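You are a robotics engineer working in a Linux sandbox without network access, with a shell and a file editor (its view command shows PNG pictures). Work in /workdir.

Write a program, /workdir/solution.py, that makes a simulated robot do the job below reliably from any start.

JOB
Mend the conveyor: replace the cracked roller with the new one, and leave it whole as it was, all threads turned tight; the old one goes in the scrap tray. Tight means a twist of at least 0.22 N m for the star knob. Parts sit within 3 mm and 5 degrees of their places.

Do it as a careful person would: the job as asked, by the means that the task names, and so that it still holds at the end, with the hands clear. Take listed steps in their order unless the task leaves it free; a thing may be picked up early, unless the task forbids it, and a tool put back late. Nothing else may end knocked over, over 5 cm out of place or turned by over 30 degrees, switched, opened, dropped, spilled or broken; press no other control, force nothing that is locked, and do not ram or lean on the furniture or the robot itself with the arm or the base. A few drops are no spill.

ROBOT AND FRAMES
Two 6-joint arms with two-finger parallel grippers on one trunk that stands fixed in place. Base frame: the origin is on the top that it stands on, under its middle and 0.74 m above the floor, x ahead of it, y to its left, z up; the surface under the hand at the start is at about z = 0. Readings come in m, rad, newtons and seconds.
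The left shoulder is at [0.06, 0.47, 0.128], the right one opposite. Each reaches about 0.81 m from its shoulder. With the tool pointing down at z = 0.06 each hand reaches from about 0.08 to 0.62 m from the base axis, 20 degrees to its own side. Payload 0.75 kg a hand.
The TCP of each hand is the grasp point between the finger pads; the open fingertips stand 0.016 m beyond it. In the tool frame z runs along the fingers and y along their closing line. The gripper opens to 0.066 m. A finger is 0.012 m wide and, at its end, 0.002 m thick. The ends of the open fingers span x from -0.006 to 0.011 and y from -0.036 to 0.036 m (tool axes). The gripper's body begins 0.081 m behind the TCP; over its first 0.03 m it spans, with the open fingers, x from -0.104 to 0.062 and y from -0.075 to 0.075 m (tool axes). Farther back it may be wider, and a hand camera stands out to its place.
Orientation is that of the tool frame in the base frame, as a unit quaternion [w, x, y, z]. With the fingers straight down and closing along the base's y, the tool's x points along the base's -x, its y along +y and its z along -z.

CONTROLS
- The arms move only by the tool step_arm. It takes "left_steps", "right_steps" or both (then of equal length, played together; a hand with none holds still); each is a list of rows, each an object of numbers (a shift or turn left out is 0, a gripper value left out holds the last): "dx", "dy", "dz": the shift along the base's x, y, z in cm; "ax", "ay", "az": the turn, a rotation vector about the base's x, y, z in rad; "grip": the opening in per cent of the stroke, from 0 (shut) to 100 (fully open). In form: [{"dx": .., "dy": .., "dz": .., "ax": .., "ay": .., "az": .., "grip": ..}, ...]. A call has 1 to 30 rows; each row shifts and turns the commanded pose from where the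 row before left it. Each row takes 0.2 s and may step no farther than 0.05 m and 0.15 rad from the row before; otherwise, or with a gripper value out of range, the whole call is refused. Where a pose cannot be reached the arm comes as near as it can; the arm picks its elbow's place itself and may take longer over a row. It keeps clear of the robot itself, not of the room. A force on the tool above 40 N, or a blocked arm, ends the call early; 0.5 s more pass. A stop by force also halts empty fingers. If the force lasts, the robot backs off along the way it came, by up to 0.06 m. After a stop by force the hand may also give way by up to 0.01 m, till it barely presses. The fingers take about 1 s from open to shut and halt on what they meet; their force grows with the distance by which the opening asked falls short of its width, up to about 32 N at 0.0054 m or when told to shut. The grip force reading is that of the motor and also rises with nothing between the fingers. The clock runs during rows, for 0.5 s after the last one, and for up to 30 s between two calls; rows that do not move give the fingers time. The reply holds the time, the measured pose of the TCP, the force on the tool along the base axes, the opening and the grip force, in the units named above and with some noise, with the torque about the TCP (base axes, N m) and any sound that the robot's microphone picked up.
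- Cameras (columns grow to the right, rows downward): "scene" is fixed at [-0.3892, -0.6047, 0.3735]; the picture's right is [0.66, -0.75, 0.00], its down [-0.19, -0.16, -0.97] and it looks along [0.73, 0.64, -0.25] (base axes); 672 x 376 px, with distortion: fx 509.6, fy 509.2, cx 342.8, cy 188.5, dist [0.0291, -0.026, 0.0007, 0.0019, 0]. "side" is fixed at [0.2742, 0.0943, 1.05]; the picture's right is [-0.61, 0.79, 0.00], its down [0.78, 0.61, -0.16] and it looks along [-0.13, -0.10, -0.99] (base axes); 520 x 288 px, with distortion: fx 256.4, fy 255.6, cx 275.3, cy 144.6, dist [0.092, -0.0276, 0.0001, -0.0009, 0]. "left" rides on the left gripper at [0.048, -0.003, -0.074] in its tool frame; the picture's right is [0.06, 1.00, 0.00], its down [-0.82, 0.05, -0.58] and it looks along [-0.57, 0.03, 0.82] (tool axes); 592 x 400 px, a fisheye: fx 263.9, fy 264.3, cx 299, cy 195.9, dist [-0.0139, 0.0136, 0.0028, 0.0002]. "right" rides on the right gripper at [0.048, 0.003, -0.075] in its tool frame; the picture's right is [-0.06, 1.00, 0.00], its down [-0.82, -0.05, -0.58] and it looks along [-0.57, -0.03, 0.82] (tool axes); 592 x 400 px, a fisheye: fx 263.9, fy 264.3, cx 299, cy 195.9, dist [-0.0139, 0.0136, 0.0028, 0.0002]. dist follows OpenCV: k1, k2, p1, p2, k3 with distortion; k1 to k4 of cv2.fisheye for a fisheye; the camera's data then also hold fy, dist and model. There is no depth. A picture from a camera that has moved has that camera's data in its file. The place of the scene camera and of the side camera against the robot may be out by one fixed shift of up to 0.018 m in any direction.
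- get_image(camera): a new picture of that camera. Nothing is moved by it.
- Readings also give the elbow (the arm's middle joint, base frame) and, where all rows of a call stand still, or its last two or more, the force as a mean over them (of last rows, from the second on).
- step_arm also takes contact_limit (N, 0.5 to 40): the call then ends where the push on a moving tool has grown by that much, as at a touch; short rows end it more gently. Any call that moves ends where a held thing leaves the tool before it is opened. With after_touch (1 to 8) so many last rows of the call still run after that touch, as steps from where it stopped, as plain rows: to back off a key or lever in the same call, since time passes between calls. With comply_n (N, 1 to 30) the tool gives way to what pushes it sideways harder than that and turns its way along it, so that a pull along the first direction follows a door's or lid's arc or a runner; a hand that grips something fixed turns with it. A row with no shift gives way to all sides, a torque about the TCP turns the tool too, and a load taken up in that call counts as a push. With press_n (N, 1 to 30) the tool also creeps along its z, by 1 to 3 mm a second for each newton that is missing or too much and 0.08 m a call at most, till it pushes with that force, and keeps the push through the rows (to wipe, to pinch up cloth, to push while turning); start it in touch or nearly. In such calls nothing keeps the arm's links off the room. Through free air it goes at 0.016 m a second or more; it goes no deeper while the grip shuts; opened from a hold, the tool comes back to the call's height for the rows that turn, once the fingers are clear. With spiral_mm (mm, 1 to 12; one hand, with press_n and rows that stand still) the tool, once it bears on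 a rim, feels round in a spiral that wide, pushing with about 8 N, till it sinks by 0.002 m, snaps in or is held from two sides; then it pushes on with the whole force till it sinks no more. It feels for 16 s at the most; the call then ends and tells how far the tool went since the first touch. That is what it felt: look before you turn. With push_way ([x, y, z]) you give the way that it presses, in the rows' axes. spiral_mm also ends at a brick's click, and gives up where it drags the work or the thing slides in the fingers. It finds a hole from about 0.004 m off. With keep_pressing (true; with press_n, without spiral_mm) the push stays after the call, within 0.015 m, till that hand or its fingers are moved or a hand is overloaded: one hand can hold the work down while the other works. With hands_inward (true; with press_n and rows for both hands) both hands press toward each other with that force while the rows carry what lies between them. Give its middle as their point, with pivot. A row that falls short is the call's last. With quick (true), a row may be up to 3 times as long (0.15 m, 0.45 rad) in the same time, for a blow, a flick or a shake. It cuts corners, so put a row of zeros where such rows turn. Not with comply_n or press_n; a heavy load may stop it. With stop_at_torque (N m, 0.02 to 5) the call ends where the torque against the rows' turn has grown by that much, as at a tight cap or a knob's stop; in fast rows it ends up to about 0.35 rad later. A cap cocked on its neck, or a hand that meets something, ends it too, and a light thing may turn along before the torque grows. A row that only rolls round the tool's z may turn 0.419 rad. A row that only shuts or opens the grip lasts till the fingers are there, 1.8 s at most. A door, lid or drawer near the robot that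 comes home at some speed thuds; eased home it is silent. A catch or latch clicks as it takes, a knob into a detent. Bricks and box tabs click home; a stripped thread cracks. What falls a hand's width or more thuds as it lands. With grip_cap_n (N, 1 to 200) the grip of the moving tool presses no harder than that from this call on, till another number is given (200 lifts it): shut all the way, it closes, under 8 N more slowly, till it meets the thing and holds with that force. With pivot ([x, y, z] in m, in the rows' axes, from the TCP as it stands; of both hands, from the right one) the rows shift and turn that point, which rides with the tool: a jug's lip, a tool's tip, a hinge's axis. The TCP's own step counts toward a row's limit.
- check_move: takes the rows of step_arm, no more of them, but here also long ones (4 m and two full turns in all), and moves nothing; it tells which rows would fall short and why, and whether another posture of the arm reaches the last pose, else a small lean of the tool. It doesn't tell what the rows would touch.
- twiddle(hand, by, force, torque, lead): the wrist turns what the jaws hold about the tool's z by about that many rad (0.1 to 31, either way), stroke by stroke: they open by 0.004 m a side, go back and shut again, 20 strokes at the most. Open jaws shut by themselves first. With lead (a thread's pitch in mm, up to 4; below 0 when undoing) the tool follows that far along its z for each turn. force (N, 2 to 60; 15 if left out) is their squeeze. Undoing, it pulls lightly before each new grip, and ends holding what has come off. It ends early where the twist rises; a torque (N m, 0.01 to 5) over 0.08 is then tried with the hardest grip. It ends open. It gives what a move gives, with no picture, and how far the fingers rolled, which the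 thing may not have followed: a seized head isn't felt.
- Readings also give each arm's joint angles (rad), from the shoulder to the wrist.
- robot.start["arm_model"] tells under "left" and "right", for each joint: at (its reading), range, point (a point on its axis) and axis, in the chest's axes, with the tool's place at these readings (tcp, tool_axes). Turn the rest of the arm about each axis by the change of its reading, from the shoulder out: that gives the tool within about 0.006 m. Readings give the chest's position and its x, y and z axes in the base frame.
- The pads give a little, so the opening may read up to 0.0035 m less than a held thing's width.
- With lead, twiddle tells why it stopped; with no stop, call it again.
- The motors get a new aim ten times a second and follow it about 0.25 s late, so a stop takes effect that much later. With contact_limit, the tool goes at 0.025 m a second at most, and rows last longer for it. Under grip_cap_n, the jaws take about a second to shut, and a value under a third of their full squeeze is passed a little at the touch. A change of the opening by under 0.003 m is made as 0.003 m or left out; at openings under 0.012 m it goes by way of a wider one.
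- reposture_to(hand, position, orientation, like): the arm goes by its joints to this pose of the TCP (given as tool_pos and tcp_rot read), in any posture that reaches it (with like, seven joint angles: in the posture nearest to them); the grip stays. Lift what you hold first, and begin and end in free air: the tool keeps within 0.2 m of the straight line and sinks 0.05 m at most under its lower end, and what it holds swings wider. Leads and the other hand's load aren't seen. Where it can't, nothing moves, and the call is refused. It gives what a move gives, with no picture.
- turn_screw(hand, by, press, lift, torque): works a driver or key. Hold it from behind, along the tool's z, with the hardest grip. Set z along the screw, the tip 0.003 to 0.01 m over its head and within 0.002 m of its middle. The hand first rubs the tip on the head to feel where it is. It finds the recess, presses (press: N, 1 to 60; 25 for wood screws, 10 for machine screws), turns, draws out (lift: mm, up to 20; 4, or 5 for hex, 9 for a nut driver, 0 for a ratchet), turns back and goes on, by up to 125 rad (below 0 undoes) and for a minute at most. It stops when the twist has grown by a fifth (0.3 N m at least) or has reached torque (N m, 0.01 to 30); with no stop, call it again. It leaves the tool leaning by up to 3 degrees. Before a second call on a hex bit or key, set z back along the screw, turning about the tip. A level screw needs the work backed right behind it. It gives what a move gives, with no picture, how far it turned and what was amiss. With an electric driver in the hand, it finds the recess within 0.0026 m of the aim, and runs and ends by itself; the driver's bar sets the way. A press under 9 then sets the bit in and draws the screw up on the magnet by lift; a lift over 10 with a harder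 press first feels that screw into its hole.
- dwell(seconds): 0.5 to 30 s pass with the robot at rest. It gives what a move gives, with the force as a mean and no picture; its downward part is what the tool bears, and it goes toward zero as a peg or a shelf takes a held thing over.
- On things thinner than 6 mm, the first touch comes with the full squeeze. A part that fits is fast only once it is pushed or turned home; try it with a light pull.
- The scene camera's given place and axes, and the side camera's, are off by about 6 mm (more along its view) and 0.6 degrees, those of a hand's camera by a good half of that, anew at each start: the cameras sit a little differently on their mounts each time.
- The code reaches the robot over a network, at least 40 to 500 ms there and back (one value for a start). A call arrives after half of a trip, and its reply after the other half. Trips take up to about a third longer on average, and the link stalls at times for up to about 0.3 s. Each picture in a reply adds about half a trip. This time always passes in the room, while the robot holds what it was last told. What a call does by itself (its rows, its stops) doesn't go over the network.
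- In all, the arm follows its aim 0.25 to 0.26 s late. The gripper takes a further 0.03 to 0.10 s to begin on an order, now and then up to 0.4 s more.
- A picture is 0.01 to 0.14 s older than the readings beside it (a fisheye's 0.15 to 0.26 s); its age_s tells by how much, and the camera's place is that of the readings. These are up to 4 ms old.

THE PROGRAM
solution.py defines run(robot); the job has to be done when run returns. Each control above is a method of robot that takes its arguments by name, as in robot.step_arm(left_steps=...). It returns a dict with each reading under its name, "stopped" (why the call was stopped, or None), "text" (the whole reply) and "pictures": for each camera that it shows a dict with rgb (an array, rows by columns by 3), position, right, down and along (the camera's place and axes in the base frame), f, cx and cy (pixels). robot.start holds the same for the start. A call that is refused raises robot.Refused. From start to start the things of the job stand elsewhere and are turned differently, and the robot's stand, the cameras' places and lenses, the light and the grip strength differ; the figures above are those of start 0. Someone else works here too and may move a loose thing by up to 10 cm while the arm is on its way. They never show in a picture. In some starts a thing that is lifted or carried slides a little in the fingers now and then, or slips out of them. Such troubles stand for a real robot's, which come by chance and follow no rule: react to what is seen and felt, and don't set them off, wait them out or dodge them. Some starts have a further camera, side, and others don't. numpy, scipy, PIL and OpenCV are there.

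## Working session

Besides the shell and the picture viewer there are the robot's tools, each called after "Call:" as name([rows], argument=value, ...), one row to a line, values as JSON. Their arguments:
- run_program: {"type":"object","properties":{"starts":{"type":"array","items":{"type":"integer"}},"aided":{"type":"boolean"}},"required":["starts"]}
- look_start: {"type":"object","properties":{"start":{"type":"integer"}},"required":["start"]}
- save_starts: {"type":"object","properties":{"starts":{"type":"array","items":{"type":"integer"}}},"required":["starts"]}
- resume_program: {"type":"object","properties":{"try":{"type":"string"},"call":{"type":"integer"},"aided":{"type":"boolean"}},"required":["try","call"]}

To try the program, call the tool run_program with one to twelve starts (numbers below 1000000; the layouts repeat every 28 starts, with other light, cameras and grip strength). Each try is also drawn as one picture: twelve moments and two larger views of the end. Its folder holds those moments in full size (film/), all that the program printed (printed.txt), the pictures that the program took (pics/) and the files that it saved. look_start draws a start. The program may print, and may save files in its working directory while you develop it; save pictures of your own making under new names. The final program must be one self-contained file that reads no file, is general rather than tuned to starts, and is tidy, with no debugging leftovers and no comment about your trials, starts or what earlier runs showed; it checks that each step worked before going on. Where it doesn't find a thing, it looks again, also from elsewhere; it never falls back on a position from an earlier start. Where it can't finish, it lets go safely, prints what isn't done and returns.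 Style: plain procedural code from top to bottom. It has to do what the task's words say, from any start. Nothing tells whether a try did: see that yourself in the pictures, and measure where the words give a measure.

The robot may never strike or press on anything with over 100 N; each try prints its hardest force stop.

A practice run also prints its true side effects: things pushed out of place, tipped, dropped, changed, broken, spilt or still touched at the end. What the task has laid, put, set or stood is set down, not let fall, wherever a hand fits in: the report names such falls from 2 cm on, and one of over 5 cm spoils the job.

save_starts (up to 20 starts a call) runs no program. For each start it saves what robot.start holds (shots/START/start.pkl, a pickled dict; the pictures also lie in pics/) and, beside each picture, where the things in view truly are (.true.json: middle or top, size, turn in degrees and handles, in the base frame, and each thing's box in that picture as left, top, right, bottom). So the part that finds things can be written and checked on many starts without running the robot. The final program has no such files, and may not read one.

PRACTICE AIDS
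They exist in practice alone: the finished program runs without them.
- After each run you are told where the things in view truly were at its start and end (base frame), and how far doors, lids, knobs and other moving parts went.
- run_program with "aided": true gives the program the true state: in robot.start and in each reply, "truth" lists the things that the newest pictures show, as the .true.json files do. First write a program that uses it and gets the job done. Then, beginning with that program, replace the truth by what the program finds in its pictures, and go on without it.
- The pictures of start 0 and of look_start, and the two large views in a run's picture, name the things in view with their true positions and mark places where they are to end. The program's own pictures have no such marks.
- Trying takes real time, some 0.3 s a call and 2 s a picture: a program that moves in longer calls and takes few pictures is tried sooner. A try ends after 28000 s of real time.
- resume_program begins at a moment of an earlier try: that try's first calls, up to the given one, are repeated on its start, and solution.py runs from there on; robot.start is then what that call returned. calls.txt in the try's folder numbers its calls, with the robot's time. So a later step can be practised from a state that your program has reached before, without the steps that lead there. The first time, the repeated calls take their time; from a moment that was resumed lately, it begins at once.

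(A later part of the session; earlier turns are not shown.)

```bash
cd /workdir && ls && wc -l src/*.py && cat build.sh && cat src/devlib.py && cat src/p1.py
```

```text
T011.pkl
__pycache__
build.sh
core0.py
dev.py
e1.py
e10.py
e11.py
e12.py
e2.py
e3.py
e4.py
e5.py
e6.py
e7.py
e8.py
e9.py
explib.py
fits.pkl
kin0.py
mont.py
mot0.py
mounts.pkl
off.py
pics
runs
shots
solution.py
src
start0
t1.py
t10.py
t2.py
t3.py
t4.py
t5.py
t6.py
t7.py
t8.py
t9.py
tab.py
tab2.py
v
wrap.py
   46 src/devlib.py
  199 src/p1.py
  216 src/p2.py
  175 src/p3.py
  712 src/p4.py
   18 src/x1.py
 1366 total
#!/bin/bash
# build.sh last.py [try call]
cd /workdir/src
cat p1.py p2.py p3.py $1 devlib.py > ../solution.py
if [ -n "$2" ]; then sed -i "s/^RESUME=None/RESUME=('$2',$3)/" ../solution.py; fi
python3 -m py_compile ../solution.py

# ---- development only
import pickle as _pk, glob as _glob, os as _os, time as _time
from PIL import Image as _Im
RESUME=None
_out=[]
def note(*a):
    if not _out: _out.append(open('o.txt','w'))
    print(len(getattr(job.robot,'calls',[])),round(job.reply['time'],1),*a,file=_out[0],flush=True)
def mm(v): return np.round(np.array(v)*1000,1).tolist()
def deg(v): return np.round(np.degrees(v),1).tolist()
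_kept=[]
def keep(arm,pic):
    _kept.append(dict(call=len(job.robot.calls),file=job.robot.calls[-1][3][arm.name],hand=arm.name,frame=pic['frame'],mount=arm.mount,gap=arm.gap,read=arm.read,q=arm.q))
    pic['kept']=_kept[-1]
class _Rec:
    def __init__(s,robot):
        s.robot=robot;s.Refused=robot.Refused;s.calls=[];s.old=[];s.start=robot.start;s.t0=_time.time();s.truth=[]
        if RESUME:
            d=_pk.load(open(f'/workdir/runs/{RESUME[0]}/rec.pkl','rb'));s.start=d['start'];s.old=d['calls'][:RESUME[1]]
    def __getattr__(s,name):
        def call(**kw):
            k=len(s.calls)
            if k<len(s.old):
                n,okw,r,files=s.old[k];assert n==name,(k,n,name)
                s.calls.append((n,okw,r,files))
                if isinstance(r,str): raise s.Refused(r)
                r=dict(r);r['pictures']={c:dict(p,rgb=np.array(_Im.open(files[c]).convert('RGB'))) for c,p in r.get('pictures',{}).items()}
                s.truth=r.get('truth',s.truth)
                return r
            try: r=getattr(s.robot,name)(**kw)
            except s.Refused as e:
                s.calls.append((name,kw,str(e),{}));raise
            files={c:_os.path.abspath(max(_glob.glob(f'pics/*_{c}.png'),key=lambda f:int(f[5:].split('_')[0]))) for c in r.get('pictures',{})}
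            s.calls.append((name,kw,dict(r,pictures={c:{a:b for a,b in p.items() if a!='rgb'} for c,p in r.get('pictures',{}).items()}),files))
            s.truth=r.get('truth',s.truth)
            if 'sound' in r.get('text','') or 'heard' in r.get('text',''): note('SOUND',[l for l in r['text'].split('\n') if 'sound' in l or 'heard' in l])
            return r
        return call
_run=run
def run(robot):
    r=_Rec(robot)
    try: _run(r)
    finally:
        _pk.dump(dict(start=r.start,calls=r.calls,kept=_kept),open('rec.pkl','wb'))
        print('real',round(_time.time()-r.t0),'cpu',round(_time.process_time()),'pics',sum(len(c[3]) for c in r.calls))
"""Mend the conveyor: knobs and guides off, the rollers swapped, guides and knobs on again.

Things are modelled as boxes and rods. They are found by their colour in the hand cameras and then
measured by fitting the model's outline. Fitting the conveyor also tells where the hand truly is.
Lengths are in m, angles in rad; poses are 4 x 4 matrices.
"""
from types import SimpleNamespace

import cv2
import numpy as np
from scipy.spatial.transform import Rotation

cv2.setNumThreads(1)


# ---------------------------------------------------------------- poses and solids

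def turn(v):
    return cv2.Rodrigues(np.array(v, float))[0]


def turn_of(R):
    return Rotation.from_matrix(R).as_rotvec()


def frame(p=(0, 0, 0), R=np.eye(3)):
    T = np.eye(4)
    T[:3, :3], T[:3, 3] = R, p
    return T


def level(p, yaw=0.):
    return frame(p, turn([0, 0, yaw]))


def down(p, yaw=0.):
    """A tool pose with the fingers straight down."""
    return level(p, yaw) @ np.diag([-1., 1, -1, 1])


def raised(T, dz):
    return frame([0, 0, dz]) @ T


def turned(v, pivot):
    R = turn(v)
    return frame(pivot - R @ pivot, R)


def inv(T):
    return frame(-T[:3, :3].T @ T[:3, 3], T[:3, :3].T)


def put(T, P):
    return np.asarray(P) @ T[:3, :3].T + T[:3, 3]


def apart(A, B):
    """The shift and the turn that lead from pose A to pose B."""
    return np.r_[B[:3, 3] - A[:3, 3], turn_of(B[:3, :3] @ A[:3, :3].T)]


def between(A, B, share):
    d = apart(A, B) * share
    return frame(A[:3, 3] + d[:3], turn(d[3:]) @ A[:3, :3])


def heading(T):
    return np.arctan2(T[1, 0], T[0, 0])


def length(v):
    return np.linalg.norm(v, axis=-1)


def unit(v):
    return v / np.maximum(length(v), 1e-12)[..., None]


def ramp(x, zero, one):
    return np.clip((x - zero) / (one - zero), 0, 1)


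NONE, GREY, BLUE, WARM, RED, DARK, YELLOW, BROWN = range(8)


def box(low, high, colour=GREY):
    low, high = np.array(low, float), np.array(high, float)
    return 'box', frame((low + high) / 2), abs(high - low) / 2, colour


def rod(a, b, radius, colour=GREY):
    a, b = np.array(a, float), np.array(b, float)
    R = Rotation.align_vectors([unit(b - a)], [[0, 0, 1]])[0].as_matrix()
    return 'rod', frame((a + b) / 2, R), np.array([radius, radius, length(b - a) / 2]), colour


def moved(T, solids):
    return [(kind, T @ F, half, colour) for kind, F, half, colour in solids]


def clearance(P, solids):
    """The distance of each point from the nearest solid, below zero inside one."""
    nearest = np.ones(P.shape[:-1])
    for kind, F, half, _ in solids:
        p = abs(put(inv(F), P))
        if kind == 'box':
            d = p - half
        else:
            d = np.stack([length(p[..., :2]), p[..., 2]], -1) - half[1:]
        nearest = np.minimum(nearest, length(np.maximum(d, 0)) + np.minimum(d.max(-1), 0))
    return nearest


def cast(solids, rays):
    """The depth and the colour that each ray from the origin meets first."""
    depth, met = np.full(len(rays), np.inf), np.full(len(rays), NONE)
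    for kind, F, half, colour in solids:
        o, d = inv(F)[:3, 3], rays @ F[:3, :3]
        d = np.where(abs(d) < 1e-9, 1e-9, d)
        a, b = (-half - o) / d, (half - o) / d
        near, far = np.minimum(a, b), np.maximum(a, b)
        if kind == 'box':
            enter, leave = near.max(1), far.min(1)
        else:
            a, b = d[:, 0] ** 2 + d[:, 1] ** 2, d[:, :2] @ o[:2]
            square = b * b - a * (o[:2] @ o[:2] - half[0] ** 2)
            root = np.sqrt(np.maximum(square, 0))
            enter = np.where(square > 0, np.maximum((-b - root) / a, near[:, 2]), np.inf)
            leave = np.minimum((-b + root) / a, far[:, 2])
        hit = (enter < leave) & (enter > 0) & (enter < depth)
        depth[hit], met[hit] = enter[hit], colour
    return depth, met


def outline(solids, pitch):
    """Points, directions and colours along the solids' edges, as seen from the origin."""
    points, ways, shades = [], [], []
    for kind, F, half, colour in solids:
        p, t, lines = [], [], []
        if kind == 'box':
            lines = [(np.roll([0, a, b], axis) * half, axis) for axis in range(3) for a in (-1, 1) for b in (-1, 1)]
        else:
            o = inv(F)[:3, 3]
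            if length(o[:2]) > 1.02 * half[0]:
                sides = np.arctan2(o[1], o[0]) + np.array([-1, 1]) * np.arccos(half[0] / length(o[:2]))
                lines = [(np.array([np.cos(a), np.sin(a), 0]) * half, 2) for a in sides]
            a = np.linspace(0, 2 * np.pi, max(8, int(2 * np.pi * half[0] / pitch)), endpoint=False)
            for end in (-1, 1):
                p.append(np.column_stack([np.cos(a), np.sin(a), end + 0 * a]) * half)
                t.append(np.column_stack([-np.sin(a), np.cos(a), 0 * a]))
        for middle, axis in lines:
            n, way = max(1, int(2 * half[axis] / pitch)), np.eye(3)[axis]
            p.append(middle + ((np.arange(n)[:, None] + .5) / n * 2 - 1) * half[axis] * way)
            t.append(np.tile(way, (n, 1)))
        points.append(put(F, np.vstack(p)))
        ways.append(np.vstack(t) @ F[:3, :3].T)
        shades.append(np.full(len(points[-1]), colour))
    return np.vstack(points), np.vstack(ways), np.concatenate(shades)


# ---------------------------------------------------------------- the parts

# The conveyor's frame: origin on the table under its middle, the rollers along x.
WALL_TOP, FLANGE_TOP, AXLE_HEIGHT, STUD_TOP = .050, .054, .046, .066
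STUD_X, UPRIGHT_X = .072, .057
SLOTS = (-.09, -.03, .03, .09)
ROLLER_RADIUS, KNOB_HEIGHT = .016, .042
THREAD_PITCH, KNOB_TWIST = .001, .34

FRAME = [box([s * .055, -.125, 0], [s * .085, .125, WALL_TOP]) for s in (-1, 1)] \
    + [box([-.055, -.155, 0], [.055, .155, .004])]
# A guide: origin under the middle of its upright, x along it, the flange towards -y.
GUIDE = [box([-.125, -.028, 0], [.125, .002, .004], BLUE), box([-.125, -.002, 0], [.125, .002, .026], BLUE)]
# A roller: origin in its middle, x along it.
ROLLER = [rod([-.0502, 0, 0], [.0502, 0, 0], .0159, WARM), rod([-.064, 0, 0], [.064, 0, 0], .004)]
# A knob: origin under its hub.
KNOB = [rod([0, 0, 0], [0, 0, .030], .010, DARK), rod([0, 0, .030], [0, 0, KNOB_HEIGHT], .0122, DARK)] \
    + [moved(level([0, 0, 0], a), [rod([.0114, 0, .030], [.0114, 0, KNOB_HEIGHT], .0048, DARK)])[0]
       for a in np.arange(5) * 2 * np.pi / 5]
TRAY = [box([-.09, -.05, 0], [.09, .05, .035], RED)]
TRAY_FLOOR = .004


def guide_seat(side):
    return level([side * UPRIGHT_X, 0, WALL_TOP], side * np.pi / 2)


def knob_seat(side):
    return level([side * STUD_X, 0, FLANGE_TOP])


def roller_seat(y):
    return level([0, y, AXLE_HEIGHT])


WHOLE = FRAME + [s for side in (-1, 1) for s in moved(guide_seat(side), GUIDE) + moved(knob_seat(side), KNOB)] \
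    + [s for y in SLOTS for s in moved(roller_seat(y), ROLLER)]
```

```bash
cd /workdir && cat src/p2.py
```

```text
# ---------------------------------------------------------------- pictures

# The outline of a finger's face that the hand camera sees, in the tool frame, with the jaws shut.
FINGER = np.array([[16.87, 18.63, -23.06], [8.88, .58, 17.48], [-.67, -.08, 15.73], [-27.17, 7.29, -56.73]]) / 1000
CELL = .004
GRID = np.stack(np.meshgrid(np.arange(-.28, .72, CELL), np.arange(-.72, .72, CELL), indexing='ij'), -1)


def camera_frame(pic):
    U, _, V = np.linalg.svd(np.column_stack([pic['right'], pic['down'], pic['along']]))
    return frame(pic['position'], U @ V)


def project(pic, P):
    """Points in a hand camera's frame to pixels."""
    k, r = pic['dist'], np.maximum(length(P[..., :2]), 1e-9)
    a = np.arctan2(r, P[..., 2])
    bent = a * (1 + k[0] * a ** 2 + k[1] * a ** 4 + k[2] * a ** 6 + k[3] * a ** 8)
    return P[..., :2] * (bent / r)[..., None] * [pic['f'], pic['fy']] + [pic['cx'], pic['cy']]


def rays(pic, uv):
    scale = np.array([pic['f'], pic['fy']])
    guess = (uv - [pic['cx'], pic['cy']]) / scale
    for _ in range(4):
        a = np.maximum(length(guess), 1e-9)[..., None]
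        ray = np.concatenate([guess * np.sin(a) / a, np.cos(a)], -1)
        guess = guess + (uv - project(pic, ray)) / scale
    return ray


def sample(image, uv, border=cv2.BORDER_REPLICATE):
    at = uv.astype(np.float32).reshape(len(uv), -1, 2)
    return cv2.remap(image, at, None, cv2.INTER_LINEAR, borderMode=border).reshape(uv.shape[:-1] + image.shape[2:])


def in_sight(pic, uv):
    return sample(pic['sight'], uv, cv2.BORDER_CONSTANT) == 255


def across(pic, P, ways):
    """Where edge points fall in the picture, and the edges' normals there."""
    uv = project(pic, P)
    t = unit(project(pic, P + 1e-4 * ways) - uv)
    return uv, np.column_stack([-t[:, 1], t[:, 0]])


def prepare(pic, mount, gap):
    """Adds a white-balanced image, its brightness, and the part that the fingers leave in sight."""
    rgb = pic['rgb'].astype(np.float32)
    some = rgb[::3, ::3].reshape(-1, 3)
    grey = some[(some.max(1) > 60) & (some.max(1) < 250) & (some.min(1) > .72 * some.max(1))]
    gain = 1 / np.median(grey / grey.mean(1, keepdims=True), 0) if len(grey) > 50 else np.ones(3)
    height, width = rgb.shape[:2]
    sight = np.zeros((height, width), np.uint8)
    cv2.circle(sight, (round(pic['cx']), round(pic['cy'])), width // 2 - 6, 255, -1)
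    jaw = np.vstack([[.035, .15, -.04], [.03, .045, -.037], [.026, .012, -.04], FINGER,
                     [-.03, .008, -.08], [-.03, .1, -.12]])
    finger = np.vstack([FINGER[0] + .45 * (FINGER[0] - FINGER[1]), FINGER[1:]])
    for side in (-1, 1):
        for corners, closing in ((jaw, [[width / 2 + side * width, 2 * height]]), (finger, np.zeros((0, 2)))):
            P = (corners + [0, gap / 2, 0]) * [1, side, 1]
            uv = project(pic, put(inv(mount), np.vstack([np.linspace(a, b, 8) for a, b in zip(P, P[1:])])))
            cv2.fillPoly(sight, [np.round(np.vstack([uv, closing])).astype(np.int32)], 0)
    sight[-30:] = 0
    return dict(pic, image=cv2.GaussianBlur(rgb * gain.astype(np.float32), (0, 0), .5),
                bright=float(np.percentile(rgb.max(2), 80)), sight=cv2.erode(sight, np.ones((7, 7), np.uint8)))


def colours(pic, rgb):
    """How far each pixel has each colour, from 0 to 1."""
    r, g, b = rgb[..., 0], rgb[..., 1], rgb[..., 2]
    has = np.zeros(rgb.shape[:-1] + (8,), np.float32)
    rich, hue = (r - b) / (r + b + 30), (r - g) / np.maximum(r - b, 1)
    has[..., BLUE] = ramp(-rich, .04, .2)
    has[..., WARM] = ramp(rich, .08, .4) * ramp(hue, .85, .7)
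    has[..., RED] = ramp(rich, .1, .25) * ramp(hue, .7, .85)
    has[..., YELLOW] = ramp(rich, .1, .25) * ramp(hue, .38, .28)
    has[..., BROWN] = ramp(rich, .1, .2) * ramp(hue, .28, .38) * ramp(hue, .85, .7)
    has[..., DARK] = ramp(np.log((rgb.max(-1) + 5) / pic['bright']), 0, -2) * ramp(abs(rich), .3, .12)
    return has


def find_mount(pic, given, gap):
    """Where the camera truly sits in the tool frame, from the fingers' outline in its picture."""
    P, ways = [], []
    for side in (-1, 1):
        corners = (FINGER + [0, gap / 2, 0]) * [1, side, 1]
        for a, b, shares in zip(corners, corners[1:], ((.15, .93, 12), (.3, .7, 3), (.05, .85, 14))):
            P.append(a + np.linspace(*shares)[:, None] * (b - a))
            ways.append(np.tile(-side * unit(b - a), (shares[2], 1)))
    P, ways, x = np.vstack(P), np.vstack(ways), np.zeros(6)
    grey = pic['rgb'].max(2).astype(np.float32)
    bright = np.percentile(grey, 75)

    def mount(x):
        return frame(given[:3, 3] + .004 * x[:3], turn(.005 * x[3:]) @ given[:3, :3])

    def misses(x):
        return ((project(pic, put(inv(mount(x)), P)) - seen) * normal).sum(1)

    for reach in (30, 20, 10, 5, 3):
        T = inv(mount(x))
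        uv, normal = across(pic, put(T, P), ways @ T[:3, :3].T)
        steps = np.arange(-reach - 4, reach + 4.01, .5)
        profile = sample(grey, uv[:, None] + steps[:, None] * normal[:, None])
        outer, inner = profile[:, :-8], profile[:, 8:]
        drop = np.log((outer + 15) / (inner + 15)) * ramp(inner / bright, .8, .5) * ramp(outer / bright, .4, .7)
        window = np.clip(drop.argmax(1)[:, None] + np.arange(-2, 11), 0, len(steps) - 1)
        slope = np.maximum(-np.diff(np.take_along_axis(profile, window, 1)), 0) ** 2
        seen = uv + ((slope * (steps[window][:, :-1] + .25)).sum(1) / (slope.sum(1) + 1e-9))[:, None] * normal
        for _ in range(5):
            x = descend(misses, x, 4 * (drop.max(1) > .2) / (1 + (6 * misses(x) / reach) ** 2))
    return mount(x), np.mean(abs(misses(x)) < .7)


def descend(misses, x, weights):
    """One least-squares step, with x held lightly to zero."""
    r = misses(x)
    J = np.column_stack([(misses(x + e) - r) / 1e-3 for e in np.eye(len(x)) * 1e-3])
    return x - np.linalg.solve(J.T @ (J * weights[:, None]) + np.eye(len(x)), J.T @ (weights * r) + x)


def visible_edges(pic, solids, others, shades, pitch):
    """The points of the solids' outline at which one of these colours ends, with inward normals."""
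    P, ways, inside = outline([s for s in solids if s[3] in shades], pitch)
    uv, normal = across(pic, P, ways)
    keep = in_sight(pic, uv) & in_sight(pic, uv + 3 * normal) & in_sight(pic, uv - 3 * normal)
    keep &= cast(solids + others, unit(P))[0] > length(P) - .0008
    P, uv, normal, inside = P[keep], uv[keep], normal[keep], inside[keep]
    met = np.array([cast(solids + others, rays(pic, uv + s * normal))[1] for s in (-3, -.3, .3, 3)])
    backwards = met[2] != inside
    normal[backwards], met[:, backwards] = -normal[backwards], met[::-1, backwards]
    keep = (met[2:] == inside).all(0) & (met[:2] != inside).all(0)
    return P[keep], uv[keep], normal[keep], inside[keep], met[1, keep]


def seek(pic, uv, normal, inside, outside, reach):
    """Finds the change of colour along each normal; gives its place and how plain it is."""
    steps = np.arange(-reach - 3, reach + 3.01, .5)
    at = uv[:, None] + steps[:, None] * normal[:, None]
    along = np.column_stack([-normal[:, 1], normal[:, 0]])[:, None]
    rgb = sum(sample(pic['image'], at + s * along) for s in (-1, 0, 1)) / 3
    has, each, n = colours(pic, rgb), np.arange(len(uv)), len(steps) - 12
    lead = has[each, :, inside] - has[each, :, outside]
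    rise = sum(lead[:, 6 + a:6 + a + n] - lead[:, 6 - a:6 - a + n] for a in (1, 2, 4, 6)) / 4
    rise *= ramp(has[each, :, inside][:, 11:11 + n], .1, .45) * in_sight(pic, at[:, 6:-6])
    best = (rise * (1 - .25 * (steps[6:-6] / reach) ** 2)).argmax(1)
    window = best[:, None] + np.arange(13)
    piece = rgb[each[:, None], window]
    change = piece[:, -2:].mean(1) - piece[:, :2].mean(1)
    slope = np.maximum((np.diff(piece, axis=1) * change[:, None]).sum(2), 0) ** 2
    offset = (slope * (steps[window][:, :-1] + .25)).sum(1) / (slope.sum(1) + 1e-9)
    return uv + offset[:, None] * normal, ramp(rise[each, best], .1, .3)


def fit(pic, T, solids, others, spread, pivot=None, reaches=(12, 6, 3, 2), shades=None):
    """Fits a model's outline to the picture. T, the others and the pivot are in the camera's frame.

    spread says how far T may be off along and about its own axes. Gives the pose, the number of
    outline points that were met, and their share of those in sight.
    """
    pivot = T[:3, 3] if pivot is None else pivot
    axes = np.kron(np.eye(2), T[:3, :3]) * spread
    shades = shades or [solids[0][3]]
    pitch = np.clip(length(T[:3, 3]) / 60, .001, .003) if DARK in shades else .003

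    def change(x):
        d = axes @ x
        return frame(d[:3]) @ turned(d[3:], pivot)

    def misses(x):
        return ((project(pic, put(change(x), P)) - seen) * normal).sum(1)

    x = np.zeros(6)
    for reach in reaches:
        P, uv, normal, inside, outside = visible_edges(pic, moved(change(x) @ T, solids), others, shades, pitch)
        if len(P) < 8:
            return T, 0, 0.
        P = put(inv(change(x)), P)
        seen, plain = seek(pic, uv, normal, inside, outside, reach)
        for scale in np.array([.5, .35, .25, .2, .2]) * reach:
            x = descend(misses, x, plain / (1 + (misses(x) / scale) ** 2) ** 2 / max(1., scale) ** 2 / 2)
    met = (plain > .3) & (abs(misses(x)) < 1.2)
    pic['debug'] = dict(uv=project(pic, put(change(x), P)), seen=seen, met=met, r=misses(x), P=put(inv(T), P))  # DEV
    return change(x) @ T, int(met.sum()), met.mean()


def table_view(pic, height, hidden_by=()):
    """The colours on a level plane, cell by cell of GRID, and which cells are in sight."""
    P = put(inv(pic['frame']), np.dstack([GRID, np.full(GRID.shape[:2], height)]))
    uv = project(pic, P)
    seen = in_sight(pic, uv) & (P[..., 2] > 0) & (length(P) < 2.2 * (pic['frame'][2, 3] - height))
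    seen[seen] = cast(moved(inv(pic['frame']), hidden_by), unit(P[seen]))[1] == NONE
    return colours(pic, sample(pic['image'], uv)) * seen[..., None], seen


def match(view, solids, shades, yaws):
    """How well the solids, seen from above, match the view with their origin at each cell.

    shades maps the solids' colours to the colours to look for. Gives the best score and its yaw.
    """
    n = int(max(length(F[:2, 3]) + length(half) for _, F, half, _ in solids) / CELL) + 5
    cells = np.mgrid[-n:n + 1, -n:n + 1].reshape(2, -1).T * CELL
    met = cast(moved(frame([0, 0, -9]), solids), unit(np.c_[cells, np.full(len(cells), -9.)]))[1]
    scores = np.zeros((len(yaws),) + view.shape[:2], np.float32)
    for own, sought in shades.items():
        body = (met == own).reshape(2 * n + 1, -1).astype(np.float32)
        rim = cv2.dilate(body, np.ones((9, 9))) - cv2.dilate(body, np.ones((3, 3)))
        stencil, plane = (body / body.sum() - rim / rim.sum()) / len(shades), view[..., sought].copy()
        for score, yaw in zip(scores, yaws):
            spin = cv2.getRotationMatrix2D((n, n), np.degrees(yaw), 1)
            score += cv2.filter2D(plane, -1, cv2.warpAffine(stencil, spin, body.shape), borderType=cv2.BORDER_CONSTANT)
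    return scores.max(0), np.array(yaws)[scores.argmax(0)]
```

```bash
cd /workdir && cat src/p3.py
```

```text
# ---------------------------------------------------------------- the arms

HANDS = {'left': 1, 'right': -1}
JOINTS = [0, 1, 3, 4, 5, 6]
# How far friction holds each joint back from its aim.
PLAY = np.array([2.5, 13., 7.5, 4., 4., 2.]) / 1000
OPEN, WRIST_BACK, STRETCH, ROLL_RANGE = .066, .2, .598, 2.98

job = SimpleNamespace()


class Trouble(Exception):
    """A step could not be done."""


def forward(arm, q):
    """The tool's pose, as it is read, and the Jacobian at these joint angles."""
    model, T, axes, points = arm.model, frame(arm.chest), [], []
    for j, angle in zip(JOINTS, q):
        axis, point = unit(np.array(model['axis'][j])), np.array(model['point'][j])
        axes.append(T[:3, :3] @ axis)
        points.append(put(T, point))
        T = T @ turned(axis * (angle - model['at'][j]), point)
    T = T @ arm.tool
    return T, np.hstack([np.cross(axes, T[:3, 3] - np.array(points)), axes]).T


def take_readings(reply):
    for arm in job.arms.values():
        q = np.array(reply[arm.name + '_joint angles'])[JOINTS]
        T, J = forward(arm, q)
        miss = np.array(reply[arm.name + '_tool_pos']) - T[:3, 3]
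        arm.q = q + np.linalg.lstsq(np.vstack([5 * J[:3], np.eye(6)]), np.r_[5 * miss, np.zeros(6)], rcond=None)[0]
        arm.read = forward(arm, arm.q)[0]
        arm.gap = reply[arm.name + '_finger_gap']
        arm.force = np.array(reply[arm.name + '_contact_force'])
        arm.twist = -np.array(reply[arm.name + '_ft_torque']) @ arm.read[:3, 2]
    job.reply = reply  # DEV


def pose(arm):
    """Where the tool truly is: the reading with the error that the camera last showed."""
    return frame(arm.read[:3, 3] + arm.shift, arm.tilt @ arm.read[:3, :3])


def as_read(arm, T):
    return frame(T[:3, 3] - arm.shift, arm.tilt.T @ T[:3, :3])


def stretch(arm, T):
    return length(put(as_read(arm, T), [0, 0, -WRIST_BACK]) - arm.shoulder)


def within_reach(arm, T):
    """The pose, leant towards the shoulder as far as is needed to reach it."""
    for _ in range(90):
        if stretch(arm, T) < STRETCH:
            break
        T = turned(.008 * unit(np.cross(T[:3, 2], T[:3, 3] - arm.shoulder)), T[:3, 3]) @ T
    return T


def joints_for(arm, T):
    want, q = as_read(arm, within_reach(arm, T)), arm.q
    d = apart(arm.read, want)
    n = 1 + int(max(length(d[:3]) / .03, length(d[3:]) / .2))
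    for share in np.minimum(np.arange(1, n + 4) / n, 1):
        F, J = forward(arm, q)
        q = q + np.linalg.solve(J.T @ J + 1e-6 * np.eye(6), J.T @ apart(F, between(arm.read, want, share)))
    q[5] = np.clip((q[5] + np.pi) % (2 * np.pi) - np.pi, -ROLL_RANGE - .05, ROLL_RANGE + .05)
    return q


def play(arm, rows, **options):
    """Plays the rows; gives the reason if they were stopped."""
    for first in range(0, len(rows), 30):
        reply = job.robot.step_arm(**{arm.name + '_steps': rows[first:first + 30]}, **options)
        take_readings(reply)
        if reply['stopped']:
            note('STOP', reply['stopped'])  # DEV
            arm.aim = arm.q
            return reply['stopped']
    return None


def row(d):
    return dict(zip(('dx', 'dy', 'dz', 'ax', 'ay', 'az'), map(float, np.r_[100 * d[:3], d[3:]])))


def grip_row(gap):
    return {'grip': float(np.clip(gap / OPEN * 100, 0, 100))}


def roll_rows(arm, angle, step=.41):
    """Rows that roll the tool about its z; above zero is clockwise from above."""
    T, J = forward(arm, arm.aim)
    n = 1 + int(abs(angle) / step)
    arm.aim = arm.aim + np.eye(6)[5] * angle * np.sign(J[3:, 5] @ T[:3, 2])
    return [row(np.r_[0, 0, 0, T[:3, 2] * angle / n])] * n


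def aim_at(arm, aim, step=.035, **options):
    """Takes the commanded pose along a straight line to that of these joint angles."""
    A, B = forward(arm, arm.aim)[0], forward(arm, aim)[0]
    swing = max(abs(aim - arm.aim).max(), length(apart(A, B)[3:]))
    n = 1 + int(max(length(B[:3, 3] - A[:3, 3]) / step, swing / min(.13, 6 * step)))
    while True:
        way = [frame(A[:3, 3] + s * (B[:3, 3] - A[:3, 3]), forward(arm, arm.aim + s * (aim - arm.aim))[0][:3, :3])
               for s in np.linspace(0, 1, n + 1)]
        steps = [apart(a, b) for a, b in zip(way, way[1:])]
        if max(length(d[3:]) for d in steps) < .145:
            break
        n += 1
    arm.aim = aim
    return play(arm, [row(d) for d in steps] + [row(np.zeros(6))], **options)


def move(arm, T, touching=False, **options):
    """Goes to a pose, leading each joint by its friction. Moves in free air teach the sag and the friction."""
    q, before = joints_for(arm, T), arm.q
    way = q - before
    if abs(way).max() > .2:
        way = q - joints_for(arm, between(pose(arm), T, .8))
        way[5] = q[5] - before[5]
    sense = np.sign(way) * (abs(way) > .0007 * np.array([1, 1, 1, 2, 2, 2]))
    stopped = aim_at(arm, q + arm.sag + sense * arm.play, **options)
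    if not stopped and not touching:
        miss, far = np.clip(q - arm.q, -.03, .03), abs(q - before) > .03
        arm.sag = arm.sag + np.where(far, .5, .4) * miss * abs(sense)
        arm.play = np.clip(arm.play + np.where(far, 0, .25) * miss * sense, .4 * PLAY, 1.7 * PLAY)
    return stopped


def settle(arm, T, within=.001, tries=5):
    """Moves until the tool is that near the pose."""
    T = within_reach(arm, T)
    for _ in range(tries):
        d = apart(pose(arm), T)
        if (length(d[:3]) < within and length(d[3:]) < 8 * within) or move(arm, T, step=.015):
            break
    note('  settle', mm(apart(pose(arm), T)[:3]), deg(apart(pose(arm), T)[3:]), _)  # DEV


def relax(arm):
    """Puts the aim where the arm is, so that it neither presses nor creeps."""
    aim_at(arm, arm.q + arm.sag)


def jaws(arm, gap):
    play(arm, [grip_row(gap)])


def picture(arm):
    pic = prepare(job.robot.get_image(camera=arm.name)['pictures'][arm.name], arm.mount, arm.gap)
    pic['frame'], pic['read'] = pose(arm) @ arm.mount, arm.read
    keep(arm, pic)  # DEV
    return pic


def set_up(robot):
    job.robot, job.arms, start = robot, {}, robot.start
    for name, side in HANDS.items():
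        model, chest = start['arm_model'][name], np.array(start['chest position'])
        U, _, V = np.linalg.svd(np.array(model['tool_axes']).T)
        job.arms[name] = SimpleNamespace(
            name=name, side=side, model=model, chest=chest, tool=frame(model['tcp'], U @ V),
            shoulder=chest + model['point'][1], shift=np.zeros(3), tilt=np.eye(3), sag=np.zeros(6), play=PLAY)
    take_readings(start)
    for arm in job.arms.values():
        arm.aim, pic = arm.q, start['pictures'][arm.name]
        arm.given = inv(arm.read) @ camera_frame(pic)
        arm.mount, arm.mount_share = find_mount(pic, arm.given, arm.gap)
        note('mount', arm.name, mm(arm.mount[:3, 3]), arm.mount_share)  # DEV
```

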